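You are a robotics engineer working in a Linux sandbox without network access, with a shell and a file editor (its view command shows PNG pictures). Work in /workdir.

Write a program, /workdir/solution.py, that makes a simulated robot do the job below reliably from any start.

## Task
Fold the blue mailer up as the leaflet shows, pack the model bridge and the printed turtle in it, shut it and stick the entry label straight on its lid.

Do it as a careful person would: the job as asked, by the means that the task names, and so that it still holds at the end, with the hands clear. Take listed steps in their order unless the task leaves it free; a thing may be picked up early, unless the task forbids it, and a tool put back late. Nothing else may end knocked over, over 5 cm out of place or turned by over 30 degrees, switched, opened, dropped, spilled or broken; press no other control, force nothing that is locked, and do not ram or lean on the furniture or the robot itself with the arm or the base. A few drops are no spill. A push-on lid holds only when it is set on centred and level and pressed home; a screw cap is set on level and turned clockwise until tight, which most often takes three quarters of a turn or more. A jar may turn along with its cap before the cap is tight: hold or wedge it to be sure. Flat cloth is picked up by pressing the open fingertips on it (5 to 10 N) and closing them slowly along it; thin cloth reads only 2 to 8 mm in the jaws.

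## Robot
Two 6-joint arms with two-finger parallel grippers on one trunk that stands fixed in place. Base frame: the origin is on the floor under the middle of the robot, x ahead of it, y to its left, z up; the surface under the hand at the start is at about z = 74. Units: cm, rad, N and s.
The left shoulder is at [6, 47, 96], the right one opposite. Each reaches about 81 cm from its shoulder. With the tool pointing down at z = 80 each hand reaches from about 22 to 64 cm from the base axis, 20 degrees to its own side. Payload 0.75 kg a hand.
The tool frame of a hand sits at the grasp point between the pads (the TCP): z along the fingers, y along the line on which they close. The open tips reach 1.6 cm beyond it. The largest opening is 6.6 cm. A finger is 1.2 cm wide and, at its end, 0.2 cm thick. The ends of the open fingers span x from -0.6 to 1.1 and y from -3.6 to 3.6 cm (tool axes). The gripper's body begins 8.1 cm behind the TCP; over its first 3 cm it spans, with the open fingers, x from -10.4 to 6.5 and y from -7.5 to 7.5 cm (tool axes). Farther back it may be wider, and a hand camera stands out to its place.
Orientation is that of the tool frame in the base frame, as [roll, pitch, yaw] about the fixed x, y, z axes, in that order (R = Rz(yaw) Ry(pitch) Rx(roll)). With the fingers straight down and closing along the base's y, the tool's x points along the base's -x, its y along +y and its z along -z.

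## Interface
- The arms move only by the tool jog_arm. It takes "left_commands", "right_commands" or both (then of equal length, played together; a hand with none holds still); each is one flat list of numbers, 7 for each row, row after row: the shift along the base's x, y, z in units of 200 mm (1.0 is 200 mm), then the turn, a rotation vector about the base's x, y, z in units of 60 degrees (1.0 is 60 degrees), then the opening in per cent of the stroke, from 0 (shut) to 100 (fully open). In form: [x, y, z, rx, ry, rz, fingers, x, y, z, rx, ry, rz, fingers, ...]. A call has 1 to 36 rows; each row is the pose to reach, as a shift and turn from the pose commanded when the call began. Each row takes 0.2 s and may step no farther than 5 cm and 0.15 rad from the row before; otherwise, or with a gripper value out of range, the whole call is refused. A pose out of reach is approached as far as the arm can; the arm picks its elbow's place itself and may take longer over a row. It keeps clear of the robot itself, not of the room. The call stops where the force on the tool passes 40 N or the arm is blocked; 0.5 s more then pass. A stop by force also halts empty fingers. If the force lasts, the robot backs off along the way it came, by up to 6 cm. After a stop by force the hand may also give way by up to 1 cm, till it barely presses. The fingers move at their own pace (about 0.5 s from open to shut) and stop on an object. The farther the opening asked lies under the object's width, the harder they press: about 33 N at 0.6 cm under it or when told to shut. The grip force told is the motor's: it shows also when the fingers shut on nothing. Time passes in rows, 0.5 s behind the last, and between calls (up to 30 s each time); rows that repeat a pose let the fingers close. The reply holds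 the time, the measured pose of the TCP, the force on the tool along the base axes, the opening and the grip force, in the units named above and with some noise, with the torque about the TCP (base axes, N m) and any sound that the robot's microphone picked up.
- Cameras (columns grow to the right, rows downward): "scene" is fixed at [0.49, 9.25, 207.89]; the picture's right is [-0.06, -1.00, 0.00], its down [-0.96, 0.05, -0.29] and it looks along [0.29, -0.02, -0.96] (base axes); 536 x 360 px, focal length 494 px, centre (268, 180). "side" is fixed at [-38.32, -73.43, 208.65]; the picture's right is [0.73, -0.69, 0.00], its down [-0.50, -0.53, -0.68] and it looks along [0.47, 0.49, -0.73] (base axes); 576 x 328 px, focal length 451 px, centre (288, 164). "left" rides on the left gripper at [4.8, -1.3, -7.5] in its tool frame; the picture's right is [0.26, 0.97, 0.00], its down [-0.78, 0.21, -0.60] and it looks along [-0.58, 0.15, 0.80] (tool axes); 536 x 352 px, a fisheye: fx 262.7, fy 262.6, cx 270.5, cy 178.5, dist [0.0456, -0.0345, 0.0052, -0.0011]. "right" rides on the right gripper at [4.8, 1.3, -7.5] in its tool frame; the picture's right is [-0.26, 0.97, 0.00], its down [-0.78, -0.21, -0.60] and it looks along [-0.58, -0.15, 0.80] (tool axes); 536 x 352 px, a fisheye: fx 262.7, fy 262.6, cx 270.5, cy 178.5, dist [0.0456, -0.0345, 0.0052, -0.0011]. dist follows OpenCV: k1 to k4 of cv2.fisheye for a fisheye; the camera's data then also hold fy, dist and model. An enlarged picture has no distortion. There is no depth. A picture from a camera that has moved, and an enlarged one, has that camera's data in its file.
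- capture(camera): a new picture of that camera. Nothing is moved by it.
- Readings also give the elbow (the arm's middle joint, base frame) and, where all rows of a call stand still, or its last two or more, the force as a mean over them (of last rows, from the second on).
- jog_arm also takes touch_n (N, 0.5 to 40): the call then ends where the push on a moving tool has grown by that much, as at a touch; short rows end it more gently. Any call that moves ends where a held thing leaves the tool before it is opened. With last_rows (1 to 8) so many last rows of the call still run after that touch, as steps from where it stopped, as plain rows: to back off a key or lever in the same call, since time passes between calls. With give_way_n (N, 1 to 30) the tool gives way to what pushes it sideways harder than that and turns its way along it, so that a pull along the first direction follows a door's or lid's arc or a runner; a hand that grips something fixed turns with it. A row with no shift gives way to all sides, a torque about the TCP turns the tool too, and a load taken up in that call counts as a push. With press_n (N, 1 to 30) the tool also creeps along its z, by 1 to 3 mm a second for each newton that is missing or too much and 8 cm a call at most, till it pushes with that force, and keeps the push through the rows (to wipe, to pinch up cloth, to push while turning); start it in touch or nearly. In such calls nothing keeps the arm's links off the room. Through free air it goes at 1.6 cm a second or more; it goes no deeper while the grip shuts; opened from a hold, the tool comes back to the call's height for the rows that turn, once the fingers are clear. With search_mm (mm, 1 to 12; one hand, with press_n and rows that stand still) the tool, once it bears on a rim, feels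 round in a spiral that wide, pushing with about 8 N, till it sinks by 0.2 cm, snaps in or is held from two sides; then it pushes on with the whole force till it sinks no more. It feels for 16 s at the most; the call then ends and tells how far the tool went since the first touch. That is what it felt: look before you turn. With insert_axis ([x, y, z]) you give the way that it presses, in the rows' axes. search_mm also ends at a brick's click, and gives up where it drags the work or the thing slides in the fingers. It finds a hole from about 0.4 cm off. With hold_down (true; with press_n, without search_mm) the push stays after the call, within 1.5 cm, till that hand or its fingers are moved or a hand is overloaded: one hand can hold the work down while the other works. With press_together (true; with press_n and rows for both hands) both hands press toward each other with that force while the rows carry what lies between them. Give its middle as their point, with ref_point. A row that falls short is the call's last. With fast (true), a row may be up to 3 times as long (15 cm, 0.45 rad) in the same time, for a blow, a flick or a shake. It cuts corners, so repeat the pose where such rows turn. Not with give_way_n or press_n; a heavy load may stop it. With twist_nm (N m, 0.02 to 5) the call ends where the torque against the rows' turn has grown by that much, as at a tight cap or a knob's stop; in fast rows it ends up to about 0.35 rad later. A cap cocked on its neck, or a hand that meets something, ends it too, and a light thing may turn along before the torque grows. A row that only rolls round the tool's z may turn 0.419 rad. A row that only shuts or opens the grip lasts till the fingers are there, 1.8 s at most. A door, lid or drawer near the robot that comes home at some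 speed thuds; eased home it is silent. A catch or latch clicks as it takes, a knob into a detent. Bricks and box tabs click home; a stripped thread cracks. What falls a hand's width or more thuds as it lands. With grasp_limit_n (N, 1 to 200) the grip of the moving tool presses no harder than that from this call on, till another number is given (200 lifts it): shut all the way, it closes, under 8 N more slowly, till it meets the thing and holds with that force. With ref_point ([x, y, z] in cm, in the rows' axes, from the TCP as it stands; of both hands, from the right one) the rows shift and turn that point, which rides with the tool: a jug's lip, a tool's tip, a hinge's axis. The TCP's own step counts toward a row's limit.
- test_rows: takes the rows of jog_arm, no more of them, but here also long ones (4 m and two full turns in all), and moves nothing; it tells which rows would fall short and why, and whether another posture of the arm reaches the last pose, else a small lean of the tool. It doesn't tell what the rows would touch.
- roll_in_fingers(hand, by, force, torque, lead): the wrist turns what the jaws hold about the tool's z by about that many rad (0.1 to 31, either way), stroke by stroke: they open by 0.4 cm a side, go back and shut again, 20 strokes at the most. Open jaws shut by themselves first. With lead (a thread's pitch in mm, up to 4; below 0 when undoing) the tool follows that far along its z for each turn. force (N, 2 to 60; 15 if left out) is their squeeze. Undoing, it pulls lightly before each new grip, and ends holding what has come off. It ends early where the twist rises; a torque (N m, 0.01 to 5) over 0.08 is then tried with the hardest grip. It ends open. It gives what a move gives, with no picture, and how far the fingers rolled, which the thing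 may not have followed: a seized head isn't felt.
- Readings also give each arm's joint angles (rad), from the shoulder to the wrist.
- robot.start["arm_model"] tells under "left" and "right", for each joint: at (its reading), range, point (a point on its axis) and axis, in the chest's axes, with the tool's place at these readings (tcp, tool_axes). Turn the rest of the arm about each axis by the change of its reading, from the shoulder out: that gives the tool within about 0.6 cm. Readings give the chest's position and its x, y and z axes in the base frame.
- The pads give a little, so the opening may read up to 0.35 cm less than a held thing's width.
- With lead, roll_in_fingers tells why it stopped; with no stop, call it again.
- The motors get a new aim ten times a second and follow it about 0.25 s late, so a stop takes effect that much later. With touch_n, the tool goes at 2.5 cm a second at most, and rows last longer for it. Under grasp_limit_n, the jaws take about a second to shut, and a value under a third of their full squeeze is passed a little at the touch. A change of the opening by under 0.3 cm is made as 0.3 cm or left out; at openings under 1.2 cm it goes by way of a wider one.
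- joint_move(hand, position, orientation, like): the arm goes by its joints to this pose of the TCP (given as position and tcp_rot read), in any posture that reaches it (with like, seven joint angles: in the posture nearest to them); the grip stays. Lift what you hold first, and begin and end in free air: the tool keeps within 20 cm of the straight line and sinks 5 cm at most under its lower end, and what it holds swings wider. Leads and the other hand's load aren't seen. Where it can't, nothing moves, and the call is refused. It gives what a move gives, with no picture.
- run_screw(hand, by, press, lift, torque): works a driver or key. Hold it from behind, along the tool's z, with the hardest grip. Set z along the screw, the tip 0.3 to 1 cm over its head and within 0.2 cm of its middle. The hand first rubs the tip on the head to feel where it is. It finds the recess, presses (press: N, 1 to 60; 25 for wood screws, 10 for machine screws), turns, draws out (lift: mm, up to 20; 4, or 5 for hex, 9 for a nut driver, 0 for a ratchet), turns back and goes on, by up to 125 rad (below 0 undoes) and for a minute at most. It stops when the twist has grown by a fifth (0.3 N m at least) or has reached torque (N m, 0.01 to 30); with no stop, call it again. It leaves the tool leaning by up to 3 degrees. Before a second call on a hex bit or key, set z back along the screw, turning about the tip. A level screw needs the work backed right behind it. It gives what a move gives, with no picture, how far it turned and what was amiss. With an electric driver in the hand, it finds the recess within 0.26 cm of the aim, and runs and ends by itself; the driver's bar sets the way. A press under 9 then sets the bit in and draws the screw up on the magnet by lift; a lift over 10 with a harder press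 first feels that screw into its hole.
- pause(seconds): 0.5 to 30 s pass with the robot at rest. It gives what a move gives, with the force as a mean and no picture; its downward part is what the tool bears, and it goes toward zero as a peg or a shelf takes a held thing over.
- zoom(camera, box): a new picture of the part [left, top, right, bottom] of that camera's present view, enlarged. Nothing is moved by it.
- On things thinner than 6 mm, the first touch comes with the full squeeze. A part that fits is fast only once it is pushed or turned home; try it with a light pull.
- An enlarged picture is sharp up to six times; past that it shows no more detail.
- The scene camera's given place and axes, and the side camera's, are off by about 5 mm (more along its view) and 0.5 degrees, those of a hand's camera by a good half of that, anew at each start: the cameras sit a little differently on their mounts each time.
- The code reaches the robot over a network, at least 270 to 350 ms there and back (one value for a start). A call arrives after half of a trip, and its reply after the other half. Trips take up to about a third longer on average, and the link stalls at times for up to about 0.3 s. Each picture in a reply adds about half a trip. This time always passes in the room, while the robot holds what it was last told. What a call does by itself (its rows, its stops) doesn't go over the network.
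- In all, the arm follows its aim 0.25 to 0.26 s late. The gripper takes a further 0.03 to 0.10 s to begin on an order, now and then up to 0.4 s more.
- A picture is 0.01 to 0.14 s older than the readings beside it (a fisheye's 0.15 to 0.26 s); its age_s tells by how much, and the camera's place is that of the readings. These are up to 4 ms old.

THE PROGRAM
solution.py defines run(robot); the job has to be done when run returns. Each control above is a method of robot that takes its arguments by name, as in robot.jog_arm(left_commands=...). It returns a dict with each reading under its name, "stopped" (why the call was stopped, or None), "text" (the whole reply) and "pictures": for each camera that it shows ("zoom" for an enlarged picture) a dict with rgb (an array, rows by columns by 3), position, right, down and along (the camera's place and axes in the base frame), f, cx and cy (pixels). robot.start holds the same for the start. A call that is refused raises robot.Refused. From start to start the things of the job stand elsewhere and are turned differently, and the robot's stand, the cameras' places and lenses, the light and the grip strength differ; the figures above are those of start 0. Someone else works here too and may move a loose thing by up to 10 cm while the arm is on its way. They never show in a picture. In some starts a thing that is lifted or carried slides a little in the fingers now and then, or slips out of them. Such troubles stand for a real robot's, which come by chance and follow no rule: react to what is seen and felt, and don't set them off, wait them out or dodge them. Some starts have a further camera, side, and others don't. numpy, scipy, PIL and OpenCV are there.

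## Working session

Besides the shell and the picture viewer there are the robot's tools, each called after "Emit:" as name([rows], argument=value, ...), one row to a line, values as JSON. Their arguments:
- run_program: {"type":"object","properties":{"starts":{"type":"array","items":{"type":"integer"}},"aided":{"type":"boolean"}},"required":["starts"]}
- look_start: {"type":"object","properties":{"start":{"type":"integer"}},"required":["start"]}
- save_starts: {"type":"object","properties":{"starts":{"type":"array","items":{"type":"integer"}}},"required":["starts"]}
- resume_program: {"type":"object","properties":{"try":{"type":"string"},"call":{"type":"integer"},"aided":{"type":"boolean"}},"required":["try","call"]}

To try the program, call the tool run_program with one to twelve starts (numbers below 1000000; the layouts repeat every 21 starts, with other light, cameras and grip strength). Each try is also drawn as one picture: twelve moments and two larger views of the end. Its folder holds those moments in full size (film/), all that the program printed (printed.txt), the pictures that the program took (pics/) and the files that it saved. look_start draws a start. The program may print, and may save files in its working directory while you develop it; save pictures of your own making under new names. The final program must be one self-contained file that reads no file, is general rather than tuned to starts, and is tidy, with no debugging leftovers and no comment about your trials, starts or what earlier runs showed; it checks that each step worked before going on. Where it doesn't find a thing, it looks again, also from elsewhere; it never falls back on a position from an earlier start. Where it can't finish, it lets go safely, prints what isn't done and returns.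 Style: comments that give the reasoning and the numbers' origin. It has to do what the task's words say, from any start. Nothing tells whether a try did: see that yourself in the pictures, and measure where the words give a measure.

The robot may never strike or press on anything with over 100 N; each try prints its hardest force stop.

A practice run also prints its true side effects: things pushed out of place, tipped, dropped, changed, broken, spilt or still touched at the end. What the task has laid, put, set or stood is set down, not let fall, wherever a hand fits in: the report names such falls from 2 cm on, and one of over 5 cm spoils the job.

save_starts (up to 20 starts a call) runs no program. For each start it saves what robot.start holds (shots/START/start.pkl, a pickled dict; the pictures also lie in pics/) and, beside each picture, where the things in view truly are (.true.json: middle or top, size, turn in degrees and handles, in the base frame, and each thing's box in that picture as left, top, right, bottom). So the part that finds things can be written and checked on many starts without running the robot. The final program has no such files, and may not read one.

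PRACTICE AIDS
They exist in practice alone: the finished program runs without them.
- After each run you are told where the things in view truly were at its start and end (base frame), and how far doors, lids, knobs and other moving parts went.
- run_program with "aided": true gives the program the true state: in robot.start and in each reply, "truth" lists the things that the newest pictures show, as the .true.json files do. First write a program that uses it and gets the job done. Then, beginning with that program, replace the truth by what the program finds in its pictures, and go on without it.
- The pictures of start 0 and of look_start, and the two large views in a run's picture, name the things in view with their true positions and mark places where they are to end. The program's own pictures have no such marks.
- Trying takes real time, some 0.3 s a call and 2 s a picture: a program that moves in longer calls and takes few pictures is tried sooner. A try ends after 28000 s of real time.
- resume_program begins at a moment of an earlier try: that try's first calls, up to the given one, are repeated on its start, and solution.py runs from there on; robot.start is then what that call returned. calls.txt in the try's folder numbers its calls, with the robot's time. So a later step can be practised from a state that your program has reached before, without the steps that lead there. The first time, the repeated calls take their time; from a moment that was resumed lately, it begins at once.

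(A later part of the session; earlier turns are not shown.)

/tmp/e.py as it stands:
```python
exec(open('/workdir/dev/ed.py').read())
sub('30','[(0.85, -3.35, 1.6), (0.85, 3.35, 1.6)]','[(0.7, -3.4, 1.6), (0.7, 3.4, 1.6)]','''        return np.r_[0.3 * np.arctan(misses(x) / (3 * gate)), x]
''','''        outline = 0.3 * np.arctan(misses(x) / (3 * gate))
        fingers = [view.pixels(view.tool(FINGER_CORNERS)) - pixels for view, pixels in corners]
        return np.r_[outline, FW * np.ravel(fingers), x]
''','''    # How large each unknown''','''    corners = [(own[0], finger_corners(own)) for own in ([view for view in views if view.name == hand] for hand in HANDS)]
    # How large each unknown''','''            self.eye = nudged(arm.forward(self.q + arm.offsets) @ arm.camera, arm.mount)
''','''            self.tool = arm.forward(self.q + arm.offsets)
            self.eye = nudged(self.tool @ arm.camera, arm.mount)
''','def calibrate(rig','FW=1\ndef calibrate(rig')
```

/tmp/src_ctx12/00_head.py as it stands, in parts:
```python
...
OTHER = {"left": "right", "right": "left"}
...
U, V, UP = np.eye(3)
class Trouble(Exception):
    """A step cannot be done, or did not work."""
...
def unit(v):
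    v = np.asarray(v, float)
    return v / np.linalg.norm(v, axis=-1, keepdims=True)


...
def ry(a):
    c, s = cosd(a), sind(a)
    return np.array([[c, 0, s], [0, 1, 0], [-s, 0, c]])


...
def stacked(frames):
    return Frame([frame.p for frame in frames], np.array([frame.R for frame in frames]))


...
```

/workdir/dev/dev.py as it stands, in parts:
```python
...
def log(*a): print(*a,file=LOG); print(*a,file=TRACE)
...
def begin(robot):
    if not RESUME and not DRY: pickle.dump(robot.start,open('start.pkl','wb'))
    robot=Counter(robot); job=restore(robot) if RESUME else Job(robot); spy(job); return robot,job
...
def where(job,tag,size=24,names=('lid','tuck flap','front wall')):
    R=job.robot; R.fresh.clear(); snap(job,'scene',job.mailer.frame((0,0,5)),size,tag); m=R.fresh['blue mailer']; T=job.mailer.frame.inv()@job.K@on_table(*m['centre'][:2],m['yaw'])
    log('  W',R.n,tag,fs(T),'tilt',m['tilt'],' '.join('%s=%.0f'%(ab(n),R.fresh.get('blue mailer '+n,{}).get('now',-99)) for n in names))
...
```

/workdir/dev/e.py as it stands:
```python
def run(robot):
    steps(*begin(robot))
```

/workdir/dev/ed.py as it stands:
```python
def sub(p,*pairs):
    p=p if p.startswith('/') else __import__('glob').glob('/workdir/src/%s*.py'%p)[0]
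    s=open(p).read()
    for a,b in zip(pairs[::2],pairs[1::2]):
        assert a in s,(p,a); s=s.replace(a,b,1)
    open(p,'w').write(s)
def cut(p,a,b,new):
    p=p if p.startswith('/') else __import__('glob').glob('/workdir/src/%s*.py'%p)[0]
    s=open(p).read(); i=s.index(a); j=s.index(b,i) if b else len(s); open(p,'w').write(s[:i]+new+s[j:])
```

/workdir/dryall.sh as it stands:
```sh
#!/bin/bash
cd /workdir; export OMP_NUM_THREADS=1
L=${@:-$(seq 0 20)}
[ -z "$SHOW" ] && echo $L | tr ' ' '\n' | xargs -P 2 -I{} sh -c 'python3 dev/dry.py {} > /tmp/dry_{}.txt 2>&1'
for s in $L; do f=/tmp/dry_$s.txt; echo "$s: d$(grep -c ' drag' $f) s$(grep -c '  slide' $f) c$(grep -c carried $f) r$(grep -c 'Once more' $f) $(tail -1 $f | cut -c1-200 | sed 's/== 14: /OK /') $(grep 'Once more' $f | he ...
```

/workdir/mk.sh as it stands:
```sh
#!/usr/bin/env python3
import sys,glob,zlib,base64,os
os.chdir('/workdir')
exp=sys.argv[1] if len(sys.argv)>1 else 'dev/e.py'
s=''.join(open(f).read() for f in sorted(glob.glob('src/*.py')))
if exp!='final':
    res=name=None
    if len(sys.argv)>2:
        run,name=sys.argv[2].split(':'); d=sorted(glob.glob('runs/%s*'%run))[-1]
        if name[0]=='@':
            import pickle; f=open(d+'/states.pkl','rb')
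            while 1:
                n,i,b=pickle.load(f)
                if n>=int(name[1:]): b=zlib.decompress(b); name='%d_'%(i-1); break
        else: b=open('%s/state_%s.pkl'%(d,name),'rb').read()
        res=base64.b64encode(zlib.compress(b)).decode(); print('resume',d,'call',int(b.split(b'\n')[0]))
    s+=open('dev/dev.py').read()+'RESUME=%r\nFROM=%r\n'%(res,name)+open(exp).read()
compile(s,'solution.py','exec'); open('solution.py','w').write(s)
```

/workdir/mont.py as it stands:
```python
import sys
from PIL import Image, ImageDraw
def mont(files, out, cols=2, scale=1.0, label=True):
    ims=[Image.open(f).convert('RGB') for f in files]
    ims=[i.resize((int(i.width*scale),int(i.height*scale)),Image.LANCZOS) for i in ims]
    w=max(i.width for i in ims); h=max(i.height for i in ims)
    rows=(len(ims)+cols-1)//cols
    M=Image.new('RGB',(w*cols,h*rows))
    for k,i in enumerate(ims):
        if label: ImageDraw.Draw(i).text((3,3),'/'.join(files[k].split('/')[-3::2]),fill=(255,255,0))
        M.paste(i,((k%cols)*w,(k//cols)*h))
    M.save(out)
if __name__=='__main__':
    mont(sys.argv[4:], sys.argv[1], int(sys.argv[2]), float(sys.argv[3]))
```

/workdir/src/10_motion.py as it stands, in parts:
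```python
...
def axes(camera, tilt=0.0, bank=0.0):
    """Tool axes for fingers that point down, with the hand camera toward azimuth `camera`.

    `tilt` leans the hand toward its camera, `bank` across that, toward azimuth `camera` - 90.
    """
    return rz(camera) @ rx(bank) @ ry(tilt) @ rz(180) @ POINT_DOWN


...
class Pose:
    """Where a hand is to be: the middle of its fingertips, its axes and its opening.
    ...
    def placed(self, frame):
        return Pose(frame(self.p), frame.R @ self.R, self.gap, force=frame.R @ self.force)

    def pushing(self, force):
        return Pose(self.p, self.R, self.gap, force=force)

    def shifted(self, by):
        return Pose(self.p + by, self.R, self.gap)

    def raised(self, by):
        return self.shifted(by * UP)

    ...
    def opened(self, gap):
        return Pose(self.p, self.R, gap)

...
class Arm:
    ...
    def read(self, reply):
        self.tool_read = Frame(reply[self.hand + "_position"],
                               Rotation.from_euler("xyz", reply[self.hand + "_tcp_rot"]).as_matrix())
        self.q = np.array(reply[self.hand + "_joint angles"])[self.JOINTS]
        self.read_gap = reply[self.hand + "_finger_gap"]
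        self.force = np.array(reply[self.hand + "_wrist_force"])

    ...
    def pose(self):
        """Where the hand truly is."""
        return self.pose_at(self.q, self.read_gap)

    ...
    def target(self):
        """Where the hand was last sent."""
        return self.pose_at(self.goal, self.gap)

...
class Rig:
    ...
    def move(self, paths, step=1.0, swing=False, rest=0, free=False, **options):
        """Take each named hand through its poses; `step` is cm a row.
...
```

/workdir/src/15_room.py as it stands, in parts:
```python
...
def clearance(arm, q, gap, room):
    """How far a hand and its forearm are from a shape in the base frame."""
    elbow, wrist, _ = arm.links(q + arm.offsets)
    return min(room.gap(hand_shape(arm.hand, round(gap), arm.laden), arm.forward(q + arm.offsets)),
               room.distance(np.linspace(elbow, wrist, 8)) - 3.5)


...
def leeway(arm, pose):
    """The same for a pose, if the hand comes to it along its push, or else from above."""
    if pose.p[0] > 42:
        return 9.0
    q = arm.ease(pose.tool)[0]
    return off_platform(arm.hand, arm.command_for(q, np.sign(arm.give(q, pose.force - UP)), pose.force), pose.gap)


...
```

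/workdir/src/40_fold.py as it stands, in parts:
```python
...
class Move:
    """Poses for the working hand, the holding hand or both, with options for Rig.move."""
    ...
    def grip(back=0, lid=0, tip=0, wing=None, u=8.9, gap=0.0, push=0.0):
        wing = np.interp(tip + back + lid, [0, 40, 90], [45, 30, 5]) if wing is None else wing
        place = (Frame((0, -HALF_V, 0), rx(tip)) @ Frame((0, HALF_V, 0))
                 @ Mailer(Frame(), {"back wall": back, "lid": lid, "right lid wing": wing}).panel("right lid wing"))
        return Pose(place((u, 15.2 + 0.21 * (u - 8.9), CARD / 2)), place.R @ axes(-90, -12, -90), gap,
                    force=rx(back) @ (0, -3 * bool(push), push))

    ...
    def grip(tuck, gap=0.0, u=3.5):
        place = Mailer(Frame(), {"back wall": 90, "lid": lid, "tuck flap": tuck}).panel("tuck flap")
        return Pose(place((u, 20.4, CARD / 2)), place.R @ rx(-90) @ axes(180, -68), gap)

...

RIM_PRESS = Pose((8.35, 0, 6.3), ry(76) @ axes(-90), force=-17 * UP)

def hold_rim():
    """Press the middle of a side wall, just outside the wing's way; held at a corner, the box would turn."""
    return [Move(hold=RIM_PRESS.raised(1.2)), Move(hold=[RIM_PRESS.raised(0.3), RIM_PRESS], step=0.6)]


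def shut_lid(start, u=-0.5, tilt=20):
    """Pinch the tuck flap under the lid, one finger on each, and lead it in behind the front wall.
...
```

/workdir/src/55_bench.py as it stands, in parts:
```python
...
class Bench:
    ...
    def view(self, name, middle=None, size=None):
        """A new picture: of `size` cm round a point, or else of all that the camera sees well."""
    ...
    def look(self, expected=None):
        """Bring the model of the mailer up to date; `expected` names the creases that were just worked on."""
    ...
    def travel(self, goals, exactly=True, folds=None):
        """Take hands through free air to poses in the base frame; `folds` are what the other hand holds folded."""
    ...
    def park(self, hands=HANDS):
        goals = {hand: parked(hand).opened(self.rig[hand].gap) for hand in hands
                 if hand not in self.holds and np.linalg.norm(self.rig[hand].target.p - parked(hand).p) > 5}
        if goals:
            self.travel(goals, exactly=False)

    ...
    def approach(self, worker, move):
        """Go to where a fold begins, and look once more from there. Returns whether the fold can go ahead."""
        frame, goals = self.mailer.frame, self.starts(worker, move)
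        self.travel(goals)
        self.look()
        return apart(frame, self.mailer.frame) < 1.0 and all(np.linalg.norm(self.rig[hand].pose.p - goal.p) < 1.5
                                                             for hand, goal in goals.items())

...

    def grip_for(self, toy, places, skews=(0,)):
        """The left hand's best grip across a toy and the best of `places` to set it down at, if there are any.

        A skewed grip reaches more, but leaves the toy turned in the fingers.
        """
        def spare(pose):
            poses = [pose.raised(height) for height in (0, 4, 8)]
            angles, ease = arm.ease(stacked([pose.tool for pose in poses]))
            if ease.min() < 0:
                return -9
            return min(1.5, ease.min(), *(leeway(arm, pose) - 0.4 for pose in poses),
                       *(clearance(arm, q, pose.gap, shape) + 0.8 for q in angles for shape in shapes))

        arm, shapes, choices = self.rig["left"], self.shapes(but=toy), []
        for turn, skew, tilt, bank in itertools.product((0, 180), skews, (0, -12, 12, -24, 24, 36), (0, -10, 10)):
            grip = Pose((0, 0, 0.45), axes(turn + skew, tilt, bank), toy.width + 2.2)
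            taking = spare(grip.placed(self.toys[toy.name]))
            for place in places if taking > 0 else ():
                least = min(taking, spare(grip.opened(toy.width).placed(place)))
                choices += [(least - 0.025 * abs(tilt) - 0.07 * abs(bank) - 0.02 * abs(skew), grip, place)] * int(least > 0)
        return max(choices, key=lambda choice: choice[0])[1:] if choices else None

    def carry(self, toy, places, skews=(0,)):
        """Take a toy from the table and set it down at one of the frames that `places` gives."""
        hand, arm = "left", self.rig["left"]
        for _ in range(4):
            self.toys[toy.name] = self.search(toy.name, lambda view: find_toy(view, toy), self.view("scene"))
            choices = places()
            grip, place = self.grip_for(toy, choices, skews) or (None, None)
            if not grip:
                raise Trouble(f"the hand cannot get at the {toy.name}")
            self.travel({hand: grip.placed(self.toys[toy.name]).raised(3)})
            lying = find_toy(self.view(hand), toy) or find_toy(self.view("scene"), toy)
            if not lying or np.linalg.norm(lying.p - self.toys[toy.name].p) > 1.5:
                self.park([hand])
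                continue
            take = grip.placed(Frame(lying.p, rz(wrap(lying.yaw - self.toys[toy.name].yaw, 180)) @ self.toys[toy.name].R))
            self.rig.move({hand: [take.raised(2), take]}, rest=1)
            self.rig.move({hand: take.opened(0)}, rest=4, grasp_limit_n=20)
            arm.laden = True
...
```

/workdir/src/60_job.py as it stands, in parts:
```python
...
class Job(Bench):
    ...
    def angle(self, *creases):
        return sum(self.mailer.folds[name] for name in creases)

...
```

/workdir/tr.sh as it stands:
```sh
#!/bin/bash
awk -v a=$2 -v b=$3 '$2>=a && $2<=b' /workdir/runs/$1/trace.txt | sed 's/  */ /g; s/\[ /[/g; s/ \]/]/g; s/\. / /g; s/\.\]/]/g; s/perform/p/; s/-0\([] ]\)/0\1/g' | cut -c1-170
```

Emit:
resume_program(try="102_start56", call=528, aided=true)

```text
start 56: the program ran to its end; ended at 1386 s after 99 calls; force stops 0; side effects: cp box left roll is still touched; picture: runs/104_start56/film.png
truly, at the start (base frame, cm): blue mailer middle [37.8, 12.0, 74.1], turned -172.0 degrees; model bridge middle [35.0, 44.9, 74.9], turned 100.0 degrees; blue mailer inside top [37.9, 11.6, 74.3], turned -172.0 degrees; printed turtle middle [24.5, 37.9, 74.8], turned -34.0 degrees; entry label middle [35.6, -25.5, 81.5], turned -111.0 degrees; blue mailer right back ear middle [28.4, 3.3, 74.1], turned to 0.0 degrees (shut 90.0, open 0.0); blue mailer right lid wing middle [30.2, -4.0, 74.1], turned to 0.0 degrees (shut 90.0, open 0.0); blue mailer right outer wall middle [26.2, 10.4, 74.1], turned to -0.0 degrees (shut 90.0, open 0.0); blue mailer back wall middle [38.9, 4.6, 74.1], turned to -0.0 degrees (shut 90.0, open 0.0); blue mailer lid middle [39.9, -2.7, 74.1], turned to -0.0 degrees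 (shut 90.0, open 0.0); blue mailer right wall top middle [23.1, 10.0, 74.1], turned to -0.0 degrees (shut 90.0, open 0.0); blue mailer right inner wall middle [20.0, 9.6, 74.1], turned to -0.0 degrees (shut 90.0, open 0.0); blue mailer tuck flap middle [40.8, -9.6, 74.1], turned to -0.0 degrees (shut 90.0, open 0.0); blue mailer right front ear middle [26.4, 17.9, 74.1], turned to -0.0 degrees (shut 90.0, open 0.0); blue mailer left lid wing middle [49.5, -1.3, 74.1], turned to 0.0 degrees (shut 90.0, open 0.0); blue mailer front wall middle [36.8, 19.4, 74.1], turned to 0.0 degrees (shut 90.0, open 0.0)
truly, at the end (base frame, cm): blue mailer middle [42.2, -2.8, 74.6], turned -89.0 degrees; model bridge middle [41.8, -0.1, 75.8], turned 90.0 degrees; blue mailer inside top [42.6, -2.8, 74.8], turned -89.0 degrees; printed turtle middle [41.3, -6.7, 75.5], turned 179.0 degrees; entry label middle [35.6, -25.5, 81.5], turned -111.0 degrees; blue mailer left wall top middle [42.2, 5.5, 80.7], turned to 85.8 degrees (shut 90.0, open 0.0); blue mailer left lid wing middle [42.3, 4.8, 78.6], turned to 88.9 degrees (shut 90.0, open 0.0); blue mailer left outer wall middle [42.1, 6.0, 77.9], turned to 89.5 degrees (shut 90.0, open 0.0); blue mailer left inner wall middle [42.1, 5.2, 78.0], turned to 93.4 degrees (shut 90.0, open 0.0); blue mailer left front ear middle [39.5, 5.6, 77.8], turned to 89.4 degrees (shut 90.0, open 0.0); blue mailer lid middle [42.4, -3.0, 80.3], turned to 89.9 degrees (shut 90.0, open 0.0); blue mailer tuck flap middle [37.9, -3.0, 77.8], turned to 89.7 degrees (shut 90.0, open 0.0); blue mailer back wall middle [46.9, -2.8, 77.4], turned to 90.9 degrees (shut 90.0, open 0.0); blue mailer front wall middle [37.6, -3.0, 77.6], turned to 89.4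 degrees (shut 90.0, open 0.0); blue mailer right wall top middle [42.5, -11.5, 80.0], turned to 93.3 degrees (shut 90.0, open 0.0); blue mailer right front ear middle [39.7, -11.4, 77.1], turned to 89.4 degrees (shut 90.0, open 0.0)
truly, parts that move: blue mailer right back ear turns from 90 (shut) to 0 (open) degrees: 0 at the start, 0 to 0 on the way, 0 at the end; blue mailer right lid wing turns from 90 (shut) to 0 (open) degrees: 0 at the start, 0 to 89.1 on the way, 89 at the end; blue mailer right outer wall turns from 90 (shut) to 0 (open) degrees: -0 at the start, -0 to -0 on the way, -0 at the end; blue mailer back wall turns from 90 (shut) to 0 (open) degrees: -0 at the start, -0 to 91.4 on the way, 90.9 at the end; blue mailer lid turns from 90 (shut) to 0 (open) degrees: -0 at the start, -55.7 to 91.5 on the way, 89.9 at the end; blue mailer right wall top turns from 90 (shut) to 0 (open) degrees: -0 at the start, -0 to 93.4 on the way, 93.3 at the end; blue mailer right inner wall turns from 90 (shut) to 0 (open) degrees: -0 at the start, -0 to 85.9 on the way, 85.9 at the end; blue mailer tuck flap turns from 90 (shut) to 0 (open) degrees: -0 at the start, -0 to 125.7 on the way, 89.7 at the end
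```

```bash
cd /workdir && ./tr.sh 104_start56 528 555; grep press runs/104_start56/log.txt | cut -c1-150; cd runs/104_start56; python3 ../../mont.py /tmp/v.png 3 0.8 vp1.png vs1.png vs5.png
```

```text
 m 529 f l [-8.3 0 7.5] e[0.1 -0.1 -0.1] F[-1 -6 3] g0.0 | r [7.5 10.6 14.4] e[-0.1 0 -0.1] F[7 -7 0] g6.6
 l 532 (40.4 -1.6 -102) a0.98 e(-0.0 0.1 0)
 m 533 f l [-8.3 0 7.5] e[0 -0.1 -0.2] F[1 3 -2] g0.0
 m 534 f l [-8.3 0 6.3] e[-0.1 -0.2 -0.2] F[0 -3 15] g0.0
 m 537 f l [-8.3 0 6.3] e[0 -0.2 -0.1] F[0 -3 15] g0.0 | r [-0.5 -2.1 13.7] e[-0.2 -0.8 -0.3] F[-3 2 3] g6.6
 W 538 s0 (0.0 -0.1 -0) tilt 0 lid=36 tf=55 fw=89
 m 539 f l [-8.3 0 6.3] e[0 -0.2 -0.1] F[-1 -2 16] g0.0 | r [-0.5 -1.4 8.9] e[0.2 0.5 0.1] F[-9 1 1] g6.0
 W 540 s1 (0.0 -0.1 -0) tilt 0 lid=45 tf=108 fw=89
 m 541 f l [-8.3 0 6.3] e[-0.1 -0.2 -0.2] F[-1 -3 16] g0.0 | r [-0.5 -0.9 8.4] e[0.3 0.2 0] F[-7 2 -1] g4.3
 W 542 s2 (0.0 -0.1 1) tilt 0 lid=47 tf=124 fw=89
 m 543 f l [-8.3 0 6.3] e[-0.1 -0.2 -0.2] F[0 -3 16] g0.0 | r [-0.5 -1.3 6.7] e[0.1 0.3 0.1] F[1 -2 7] g4.7
 W 544 s3 (0.0 -0.1 1) tilt 0 lid=62 tf=124 fw=89
 m 545 f l [-8.3 0 6.3] e[-0.1 -0.2 -0.2] F[1 -2 15] g0.0 | r [-0.5 -3.9 6.3] e[0.6 1.5 -0.2] F[-2 5 13] g4.9
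 W 546 s4 (0.0 -0.1 1) tilt 0 lid=92 tf=88 fw=89
 m 547 f l [-8.3 0 6.3] e[-0.1 -0.2 -0.2] F[-1 -2 15] g0.0 | r [-0.5 -5.7 6.1] e[0.5 -0.2 -0.2] F[4 -2 14] g4.9
 W 548 s5 (0.0 -0.1 1) tilt 0 lid=92 tf=88 fw=89
 m 549 f l [-11.3 0 8] e[-0.1 -0.1 -0.2] F[3 7 -6] g0.0 | r [-0.5 -5.7 6.1] e[0.5 -0.2 -0.2] F[5 -2 14] g4.8
 W 550 s6 (0.0 -0.1 1) tilt 0 lid=92 tf=88 fw=89
 m 551 f r [-0.5 -5.7 13] e[0.1 -0.1 0.1] F[-1 0 -4] g4.9
 W 552 s7 (-0.1 -0.0 -0) tilt 0 lid=92 tf=88 fw=89
 L 555 (40.5 -1.6 -102) a0.97 e(0.1 0.1 0) lid=95/92 tf=88/88
0 0 26 press e[-0.1 -0.2 -0.2] F[-0. -2. 22.] up e[ 0.  -0.1 -0.1] F[ 1.  7. -7.] 
1 0.25 26 press e[-0.2 -0.2 -0.2] F[-0. -2. 21.] up e[-0.1 -0.2 -0.2] F[ 2.  6. -6.] 
2 0.45 26 press e[-0.1 -0.3 -0.2] F[-1. -4. 22.] up e[-0.1 -0.2 -0.2] F[ 2.  8. -7.] 
3 -0.2 26 press e[-0.2 -0.3 -0.3] F[-2. -4. 23.] up e[ 0.  -0.2 -0.2] F[ 2.  6. -6.] 
4 0 34 press e[-0.1 -0.2 -0.1] F[ 1.  0. 26.] up e[ 0.1 -0.2 -0.2] F[ 1.  7. -6.] 
5 0.25 34 press e[-0.1 -0.2 -0.2] F[-1.  2. 25.] up e[ 0.  -0.1 -0.3] F[ 2.  7. -6.] 
6 0.45 34 press e[-0.1 -0.2 -0.2] F[-0. -3. 28.] up e[-0.1 -0.1 -0.2] F[ 2.  7. -7.] 
7 -0.2 34 press e[-0.1 -0.4 -0.2] F[ 0. -1. 26.] up e[ 0.1 -0.1 -0.3] F[ 2.  7. -7.] 
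8 0.1 34 press e[-0.  -0.1 -0.1] F[ 1.  1. 24.] up e[-0.  -0.1 -0.4] F[ 4.  6. -7.] 
```

View /tmp/v.png

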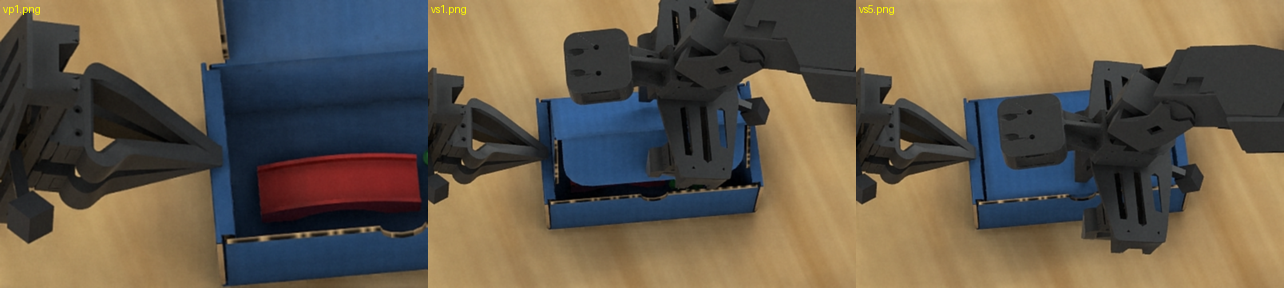

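```bash
cd /workdir && grep ' W .* k' runs/104_start56/log.txt runs/103_start56/log.txt | cut -c1-100; tail -12 runs/104_start56/trace.txt | cut -c1-140
```

```text
runs/104_start56/log.txt:  W 560 k0 (-0.1 -0.1 -0) tilt 0 lid=92 tf=88 fw=89
runs/104_start56/log.txt:  W 568 k1 (-0.4 -0.2 1) tilt 3 lid=91 tf=88 fw=89
runs/104_start56/log.txt:  W 576 k2 (-0.5 -0.2 -0) tilt 3 lid=91 tf=88 fw=89
runs/104_start56/log.txt:  W 584 k3 (0.2 -0.1 1) tilt 3 lid=91 tf=89 fw=89
runs/104_start56/log.txt:  W 592 k4 (0.0 -0.1 1) tilt 3 lid=91 tf=89 fw=89
runs/104_start56/log.txt:  W 600 k5 (-0.2 -0.0 0) tilt 3 lid=90 tf=89 fw=89
runs/104_start56/log.txt:  W 608 k6 (-0.5 0.0 2) tilt 3 lid=90 tf=89 fw=89
runs/104_start56/log.txt:  W 616 k7 (0.2 -0.1 1) tilt 3 lid=90 tf=90 fw=89
runs/104_start56/log.txt:  W 624 k8 (-0.1 0.1 2) tilt 3 lid=90 tf=90 fw=89
runs/103_start56/log.txt:  W 566 k0 (0.0 0.3 -2) tilt 0 lid=-2 tf=61 fw=90
runs/103_start56/log.txt:  W 573 k1 (-0.3 0.4 -3) tilt 0 lid=-2 tf=61 fw=90
runs/103_start56/log.txt:  W 580 k2 (0.8 -0.3 1) tilt 0 lid=-2 tf=61 fw=90
runs/103_start56/log.txt:  W 587 k3 (0.1 0.2 -2) tilt 0 lid=-2 tf=61 fw=90
runs/103_start56/log.txt:  W 594 k4 (-0.2 0.4 -3) tilt 0 lid=-2 tf=61 fw=90
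runs/103_start56/log.txt:  W 601 k5 (-0.3 0.4 -3) tilt 0 lid=-2 tf=61 fw=90
runs/103_start56/log.txt:  W 608 k6 (0.3 0.4 -2) tilt 0 lid=-2 tf=61 fw=90
runs/103_start56/log.txt:  W 615 k7 (0.0 0.3 -1) tilt 0 lid=-2 tf=61 fw=90
runs/103_start56/log.txt:  W 622 k8 (-0.3 0.4 -3) tilt 0 lid=-2 tf=61 fw=90
    m 614 f l [-8.2 -0.   6.3] e[-0.  -0.3 -0.2] F[ 0 -3 28] g0.0
    m 615 f l [-8.2 -0.   7.3] e[ 0.1 -0.1 -0.3] F[ 2  7 -7] g0.0
7 -0.2 34 press e[-0.1 -0.4 -0.2] F[ 0. -1. 26.] up e[ 0.1 -0.1 -0.3] F[ 2.  7. -7.] 
  W 616 k7 (0.2 -0.1 1) tilt 3 lid=90 tf=90 fw=89
  l 619 (42.3 -3.0 -91) a0.94 e(0.3 0.4 1) TILT 3
    m 620 f l [-8.5 -0.   7.3] e[ 0.   0.1 -0. ] F[-2 -5  3] g0.0
    m 621 f l [-8.4  0.   6.3] e[-0.  -0.1 -0.1] F[ 1  1 24] g0.0
    m 622 f l [-8.4  0.   6.3] e[-0.2 -0.2 -0.2] F[ 2  2 25] g0.0
    m 623 f l [-8.5  0.   7.3] e[-0.  -0.1 -0.4] F[ 4  6 -7] g0.0
8 0.1 34 press e[-0.  -0.1 -0.1] F[ 1.  1. 24.] up e[-0.  -0.1 -0.4] F[ 4.  6. -7.] 
  W 624 k8 (-0.1 0.1 2) tilt 3 lid=90 tf=90 fw=89
  l 627 (42.7 -3.0 -89) a0.94 e(0.1 0.4 1) TILT 3
```

```bash
cd /workdir
cat > dev/x.py <<'E'
def run(robot):
    global RIM_PRESS
    RIM_PRESS=RIM_PRESS.pushing(-11*UP)
    robot,job=begin(robot); rig=job.rig; F=job.mailer.frame; w='right'; h=OTHER[w]; a=rig[h]
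    def P(*ms):
        for m in ms: rig.move(job.placed(w,m),**m.options)
    def st(): return 'e%s F%s'%(F.R.T@(a.pose.p-a.target.p),np.round(F.R.T@a.force))
    lid=job.angle('lid')
    log(job.approach("right", Move(shut_lid(lid)[0].work, hold_rim()[0].hold)))
    P(*hold_rim()); F=job.mailer.frame
    for i,m in enumerate(shut_lid(lid)[1:]):
        P(m)
        if i in(0,1,3,7): where(job,'s%d'%i)
    job.look({"lid": 91, "tuck flap": 88}); F=job.mailer.frame
    for k,(f,du) in enumerate(itertools.product((17,22,27,32,36),(0,-.2,.2,.1))):
        r=RIM_PRESS.shifted(du*U)
        P(Move(hold=[r.raised(1.5),r.raised(1)],rest=2),Move(hold=[r.raised(.3),r.pushing(-f*UP)],rest=30)); s1=st()
        P(Move(hold=[r.pushing((x,y,-f)) for x,y in ((2,0),(0,3),(-2,0),(0,-3),(0,0))],rest=10),Move(hold=[r.raised(.3),r.raised(1.3)],rest=2))
        R=job.robot; R.fresh.clear(); job.view('scene',F.p,20); t=R.fresh['blue mailer']['tilt']
        log(R.n,du,f,'press',s1,'tilt',t)
        if t>1: break
E
./mk.sh dev/x.py 102_start56:@528
```

```text
resume runs/102_start56 call 528
```

Emit:
resume_program(try="102_start56", call=528, aided=true)

```text
start 56: the program ran to its end; ended at 1371 s after 56 calls; force stops 0; side effects: cp box left roll is still touched; picture: runs/105_start56/film.png
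truly, at the start (base frame, cm): blue mailer middle [37.8, 12.0, 74.1], turned -172.0 degrees; model bridge middle [35.0, 44.9, 74.9], turned 100.0 degrees; blue mailer inside top [37.9, 11.6, 74.3], turned -172.0 degrees; printed turtle middle [24.5, 37.9, 74.8], turned -34.0 degrees; entry label middle [35.6, -25.5, 81.5], turned -111.0 degrees; blue mailer right back ear middle [28.4, 3.3, 74.1], turned to 0.0 degrees (shut 90.0, open 0.0); blue mailer right lid wing middle [30.2, -4.0, 74.1], turned to 0.0 degrees (shut 90.0, open 0.0); blue mailer right outer wall middle [26.2, 10.4, 74.1], turned to -0.0 degrees (shut 90.0, open 0.0); blue mailer back wall middle [38.9, 4.6, 74.1], turned to -0.0 degrees (shut 90.0, open 0.0); blue mailer lid middle [39.9, -2.7, 74.1], turned to -0.0 degrees (shut 90.0, open 0.0); blue mailer right wall top middle [23.1, 10.0, 74.1], turned to -0.0 degrees (shut 90.0, open 0.0); blue mailer right inner wall middle [20.0, 9.6, 74.1], turned to -0.0 degrees (shut 90.0, open 0.0); blue mailer tuck flap middle [40.8, -9.6, 74.1], turned to -0.0 degrees (shut 90.0, open 0.0); blue mailer right front ear middle [26.4, 17.9, 74.1], turned to -0.0 degrees (shut 90.0, open 0.0); blue mailer left lid wing middle [49.5, -1.3, 74.1], turned to 0.0 degrees (shut 90.0, open 0.0); blue mailer front wall middle [36.8, 19.4, 74.1], turned to 0.0 degrees (shut 90.0, open 0.0)
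truly, at the end (base frame, cm): blue mailer middle [40.5, -1.1, 74.9], turned -101.0 degrees; model bridge middle [40.6, 1.5, 76.1], turned 78.0 degrees; blue mailer inside top [40.9, -1.2, 75.0], turned -101.0 degrees; printed turtle middle [38.7, -4.7, 75.6], turned 167.0 degrees; entry label middle [35.6, -25.5, 81.5], turned -111.0 degrees; blue mailer left wall top middle [42.2, 6.8, 81.2], turned to 85.9 degrees (shut 90.0, open 0.0); blue mailer left lid wing middle [42.1, 6.2, 79.1], turned to 88.8 degrees (shut 90.0, open 0.0); blue mailer left outer wall middle [42.2, 7.3, 78.4], turned to 89.5 degrees (shut 90.0, open 0.0); blue mailer left inner wall middle [42.1, 6.6, 78.4], turned to 93.3 degrees (shut 90.0, open 0.0); blue mailer left front ear middle [39.5, 7.5, 78.3], turned to 89.4 degrees (shut 90.0, open 0.0); blue mailer lid middle [40.6, -1.5, 80.5], turned to 89.4 degrees (shut 90.0, open 0.0); blue mailer tuck flap middle [36.2, -0.5, 78.1], turned to 90.2 degrees (shut 90.0, open 0.0); blue mailer front wall middle [35.9, -0.4, 77.8], turned to 89.4 degrees (shut 90.0, open 0.0); blue mailer back wall middle [45.0, -2.2, 77.6], turned to 91.0 degrees (shut 90.0, open 0.0); blue mailer right wall top middle [38.9, -9.9, 80.0], turned to 93.3 degrees (shut 90.0, open 0.0); blue mailer right lid wing middle [39.1, -9.0, 78.0], turned to 89.1 degrees (shut 90.0, open 0.0)
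truly, parts that move: blue mailer right back ear turns from 90 (shut) to 0 (open) degrees: 0 at the start, 0 to 0 on the way, 0 at the end; blue mailer right lid wing turns from 90 (shut) to 0 (open) degrees: 0 at the start, 0 to 89.1 on the way, 89.1 at the end; blue mailer right outer wall turns from 90 (shut) to 0 (open) degrees: -0 at the start, -0 to -0 on the way, -0 at the end; blue mailer back wall turns from 90 (shut) to 0 (open) degrees: -0 at the start, -0 to 91.4 on the way, 91 at the end; blue mailer lid turns from 90 (shut) to 0 (open) degrees: -0 at the start, -55.7 to 91.5 on the way, 89.4 at the end; blue mailer right wall top turns from 90 (shut) to 0 (open) degrees: -0 at the start, -0 to 93.4 on the way, 93.3 at the end; blue mailer right inner wall turns from 90 (shut) to 0 (open) degrees: -0 at the start, -0 to 85.9 on the way, 85.9 at the end; blue mailer tuck flap turns from 90 (shut) to 0 (open) degrees: -0 at the start, -0 to 127.2 on the way, 90.2 at the end
```

```bash
cd /workdir && cat runs/105_start56/log.txt | cut -c1-130; ./tr.sh 105_start56 534 538
```

```text
True
  W 536 s0 (0.1 -0.1 -0) tilt 0 lid=36 tf=55 fw=89
  W 538 s1 (0.1 -0.3 -1) tilt 0 lid=44 tf=108 fw=89
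  W 541 s3 (0.0 -0.0 1) tilt 0 lid=62 tf=127 fw=89
  W 546 s7 (-0.1 -0.0 -0) tilt 0 lid=92 tf=88 fw=89
  L 549 (40.5 -1.6 -102) a0.97 e(0.1 0.1 0) lid=95/92 tf=88/88
554 0 17 press e[ 0.  -0.2 -0.2] F[-1. -3. 17.] tilt 0
559 -0.2 17 press e[-0.1 -0.1 -0.1] F[-1. -4. 17.] tilt 0
564 0.2 17 press e[-0.  -0.3 -0.2] F[-0. -3. 16.] tilt 0
569 0.1 17 press e[-0.  -0.1 -0.2] F[-0. -3. 15.] tilt 0
574 0 22 press e[-0.  -0.  -0.1] F[-1. -2. 20.] tilt 0
579 -0.2 22 press e[-0.  -0.1 -0.2] F[-0. -3. 20.] tilt 0
584 0.2 22 press e[-0.1 -0.2 -0.3] F[-0. -1. 19.] tilt 4
 m 534 f l [-8.4 0 6.3] e[0 -0.2 -0.2] F[-1 -5 11] g0.0
 m 535 f l [-8.4 0 6.3] e[0 -0.2 -0.1] F[0 -4 12] g0.0 | r [-0.5 -2.1 13.7] e[-0.2 -0.8 -0.1] F[1 1 3] g6.6
 W 536 s0 (0.1 -0.1 -0) tilt 0 lid=36 tf=55 fw=89
 m 537 f l [-8.4 0 6.3] e[0 -0.2 -0.1] F[-1 -4 11] g0.0 | r [-0.5 -1.4 8.9] e[0.2 0.5 0] F[-9 1 0] g6.3
 W 538 s1 (0.1 -0.3 -1) tilt 0 lid=44 tf=108 fw=89
```

```bash
cd /workdir
python3 - <<'E'
exec(open('dev/ed.py').read())
sub('40','ry(76) @ axes(-90), force=-17 * UP)','ry(72) @ axes(-90), force=-13 * UP)',
'''    """Press the middle of a side wall, just outside the wing's way; held at a corner, the box would turn."""
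''','''    """Press the middle of a side wall, just outside the wing's way; held at a corner, the box would turn.

    11 N hold it against the lid's crease, and from 19 N on a fingertip can pierce the ridge.
    """
''')
cut('55','    def grip_for(','        for turn, skew, tilt, bank in','''    def room_for(self, pose, shapes):
        """What the left hand has to spare in coming down to a pose, up to 1.5 cm."""
        arm, poses = self.rig["left"], [pose.raised(height) for height in (0, 4, 8)]
        angles, ease = arm.ease(stacked([pose.tool for pose in poses]))
        if ease.min() < 0:
            return -9
        return min(1.5, ease.min(), *(leeway(arm, pose) - 0.4 for pose in poses),
                   *(clearance(arm, q, pose.gap, shape) + 0.8 for q in angles for shape in shapes))

    def fetch(self, toy):
        """Press on a toy that cannot be gripped where it lies, and slide it toward the middle of the left arm's reach."""
        def track(camera, tilt):
            return [Pose(top + along * way, axes(camera, tilt), 1.0, force=8 * (0.45 * way - UP)) for along in (0, 5, 10)]

        def spare(lean):
            return min(self.room_for(pose, shapes) for pose in track(*lean))

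        top, shapes = self.toys[toy.name](toy.bulk[:, 2].max() * UP), self.shapes(but=toy)
        way = unit((42, 32, top[2]) - top)
        lean = max(itertools.product(range(0, 360, 20), (0, 20, 35, 45, 52, 58)), key=lambda lean: spare(lean) - 0.01 * lean[1])
        if spare(lean) < 0:
            raise Trouble(f"the hand cannot get at the {toy.name}")
        first, *_, last = poses = track(*lean)
        self.travel({"left": first.raised(3)})
        self.rig.move({"left": [first.raised(0.5), first.pushing(-8 * UP), *poses, last.raised(3)]}, step=0.6)
        self.park(["left"])

    def grip_for(self, toy, places, skews=(0,)):
        """The left hand's best grip across a toy and the best of `places` to set it down at, if there are any.

        A skewed grip reaches more, but leaves the toy turned in the fingers.
        """
        shapes, choices = self.shapes(but=toy), []
''')
sub('55','taking = spare(grip.placed(self.toys[toy.name]))','taking = self.room_for(grip.placed(self.toys[toy.name]), shapes)',
'spare(grip.opened(toy.width).placed(place))','self.room_for(grip.opened(toy.width).placed(place), shapes)',
'''                raise Trouble(f"the hand cannot get at the {toy.name}")
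            self.travel({hand: grip''','''                self.fetch(toy)
                continue
            self.travel({hand: grip''','''        for _ in range(4):
            self.toys[toy.name] = self.search''','''        for _ in range(5):
            self.toys[toy.name] = self.search''')
E
cat runs/102_start53/log.txt | cut -c1-200; ./tr.sh 102_start53 40 70
```

```text
== 0: call 40, 78 s sim, 80 real
  P 47 Once more: the hand cannot get at the turtle.
  P 50 Once more: the hand cannot get at the turtle.
  P 53 Once more: the hand cannot get at the turtle.
  P 56 Once more: the hand cannot get at the turtle.
  P 57 Once more: the lid's wing does not come off the table.
  P 60 Once more: the hand cannot get at the turtle.
  P 63 Once more: the hand cannot get at the turtle.
  P 66 Once more: the hand cannot get at the turtle.
  P 69 Once more: the hand cannot get at the turtle.
  P 70 Once more: the lid's wing does not come off the table.
  P 73 Once more: the hand cannot get at the turtle.
  P 76 Once more: the hand cannot get at the turtle.
  P 79 Once more: the hand cannot get at the turtle.
  P 82 Once more: the hand cannot get at the turtle.
  P 83 Once more: the lid's wing does not come off the table.
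FAIL 1 fold the back wall up 84 Trouble('the back wall does not stay up') back_wall:2002
 m 43 f l [17.8 -11.8 3.4] e[0 0.2 0.1] F[-1 8 3] g6.6
 m 46 f l [20.1 39.7 22] e[0.2 -0.1 0] F[4 -4 0] g6.6
 P 47 Once more: the hand cannot get at the turtle.
 l 48 (41.8 8.0 46) a0.98 e(0.0 -0.0 0)
 P 50 Once more: the hand cannot get at the turtle.
 l 51 (41.8 8.0 46) a0.98 e(0.0 -0.0 0)
 P 53 Once more: the hand cannot get at the turtle.
 l 54 (41.8 8.0 46) a0.98 e(0.0 -0.0 -0)
 P 56 Once more: the hand cannot get at the turtle.
 l 57 (41.8 8.0 46) a0.98 e(0.0 -0.0 -0)
 P 57 Once more: the lid's wing does not come off the table.
 l 58 (41.8 8.0 46) a0.98 e(-0.0 -0.0 -0)
 P 60 Once more: the hand cannot get at the turtle.
 l 61 (41.8 8.0 46) a0.98 e(-0.0 -0.0 -0)
 P 63 Once more: the hand cannot get at the turtle.
 l 64 (41.8 8.0 46) a0.98 e(0.0 -0.0 0)
 P 66 Once more: the hand cannot get at the turtle.
 l 67 (41.8 8.0 46) a0.98 e(0.0 -0.0 -0)
 P 69 Once more: the hand cannot get at the turtle.
 l 70 (41.8 8.0 46) a0.98 e(0.0 -0.0 -0)
 P 70 Once more: the lid's wing does not come off the table.
```

```bash
cd /workdir && ./mk.sh && ./dryall.sh 9 5 3 14 && ./mk.sh
```

```text
9: d3 s5 c4 r0 OK call 510, 1054 s sim, 34 real 
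5: d3 s9 c4 r0 OK call 577, 1229 s sim, 59 real 
3: d3 s9 c3 r0 OK call 543, 1103 s sim, 45 real 
14: d2 s8 c3 r0 OK call 539, 1124 s sim, 42 real 
```

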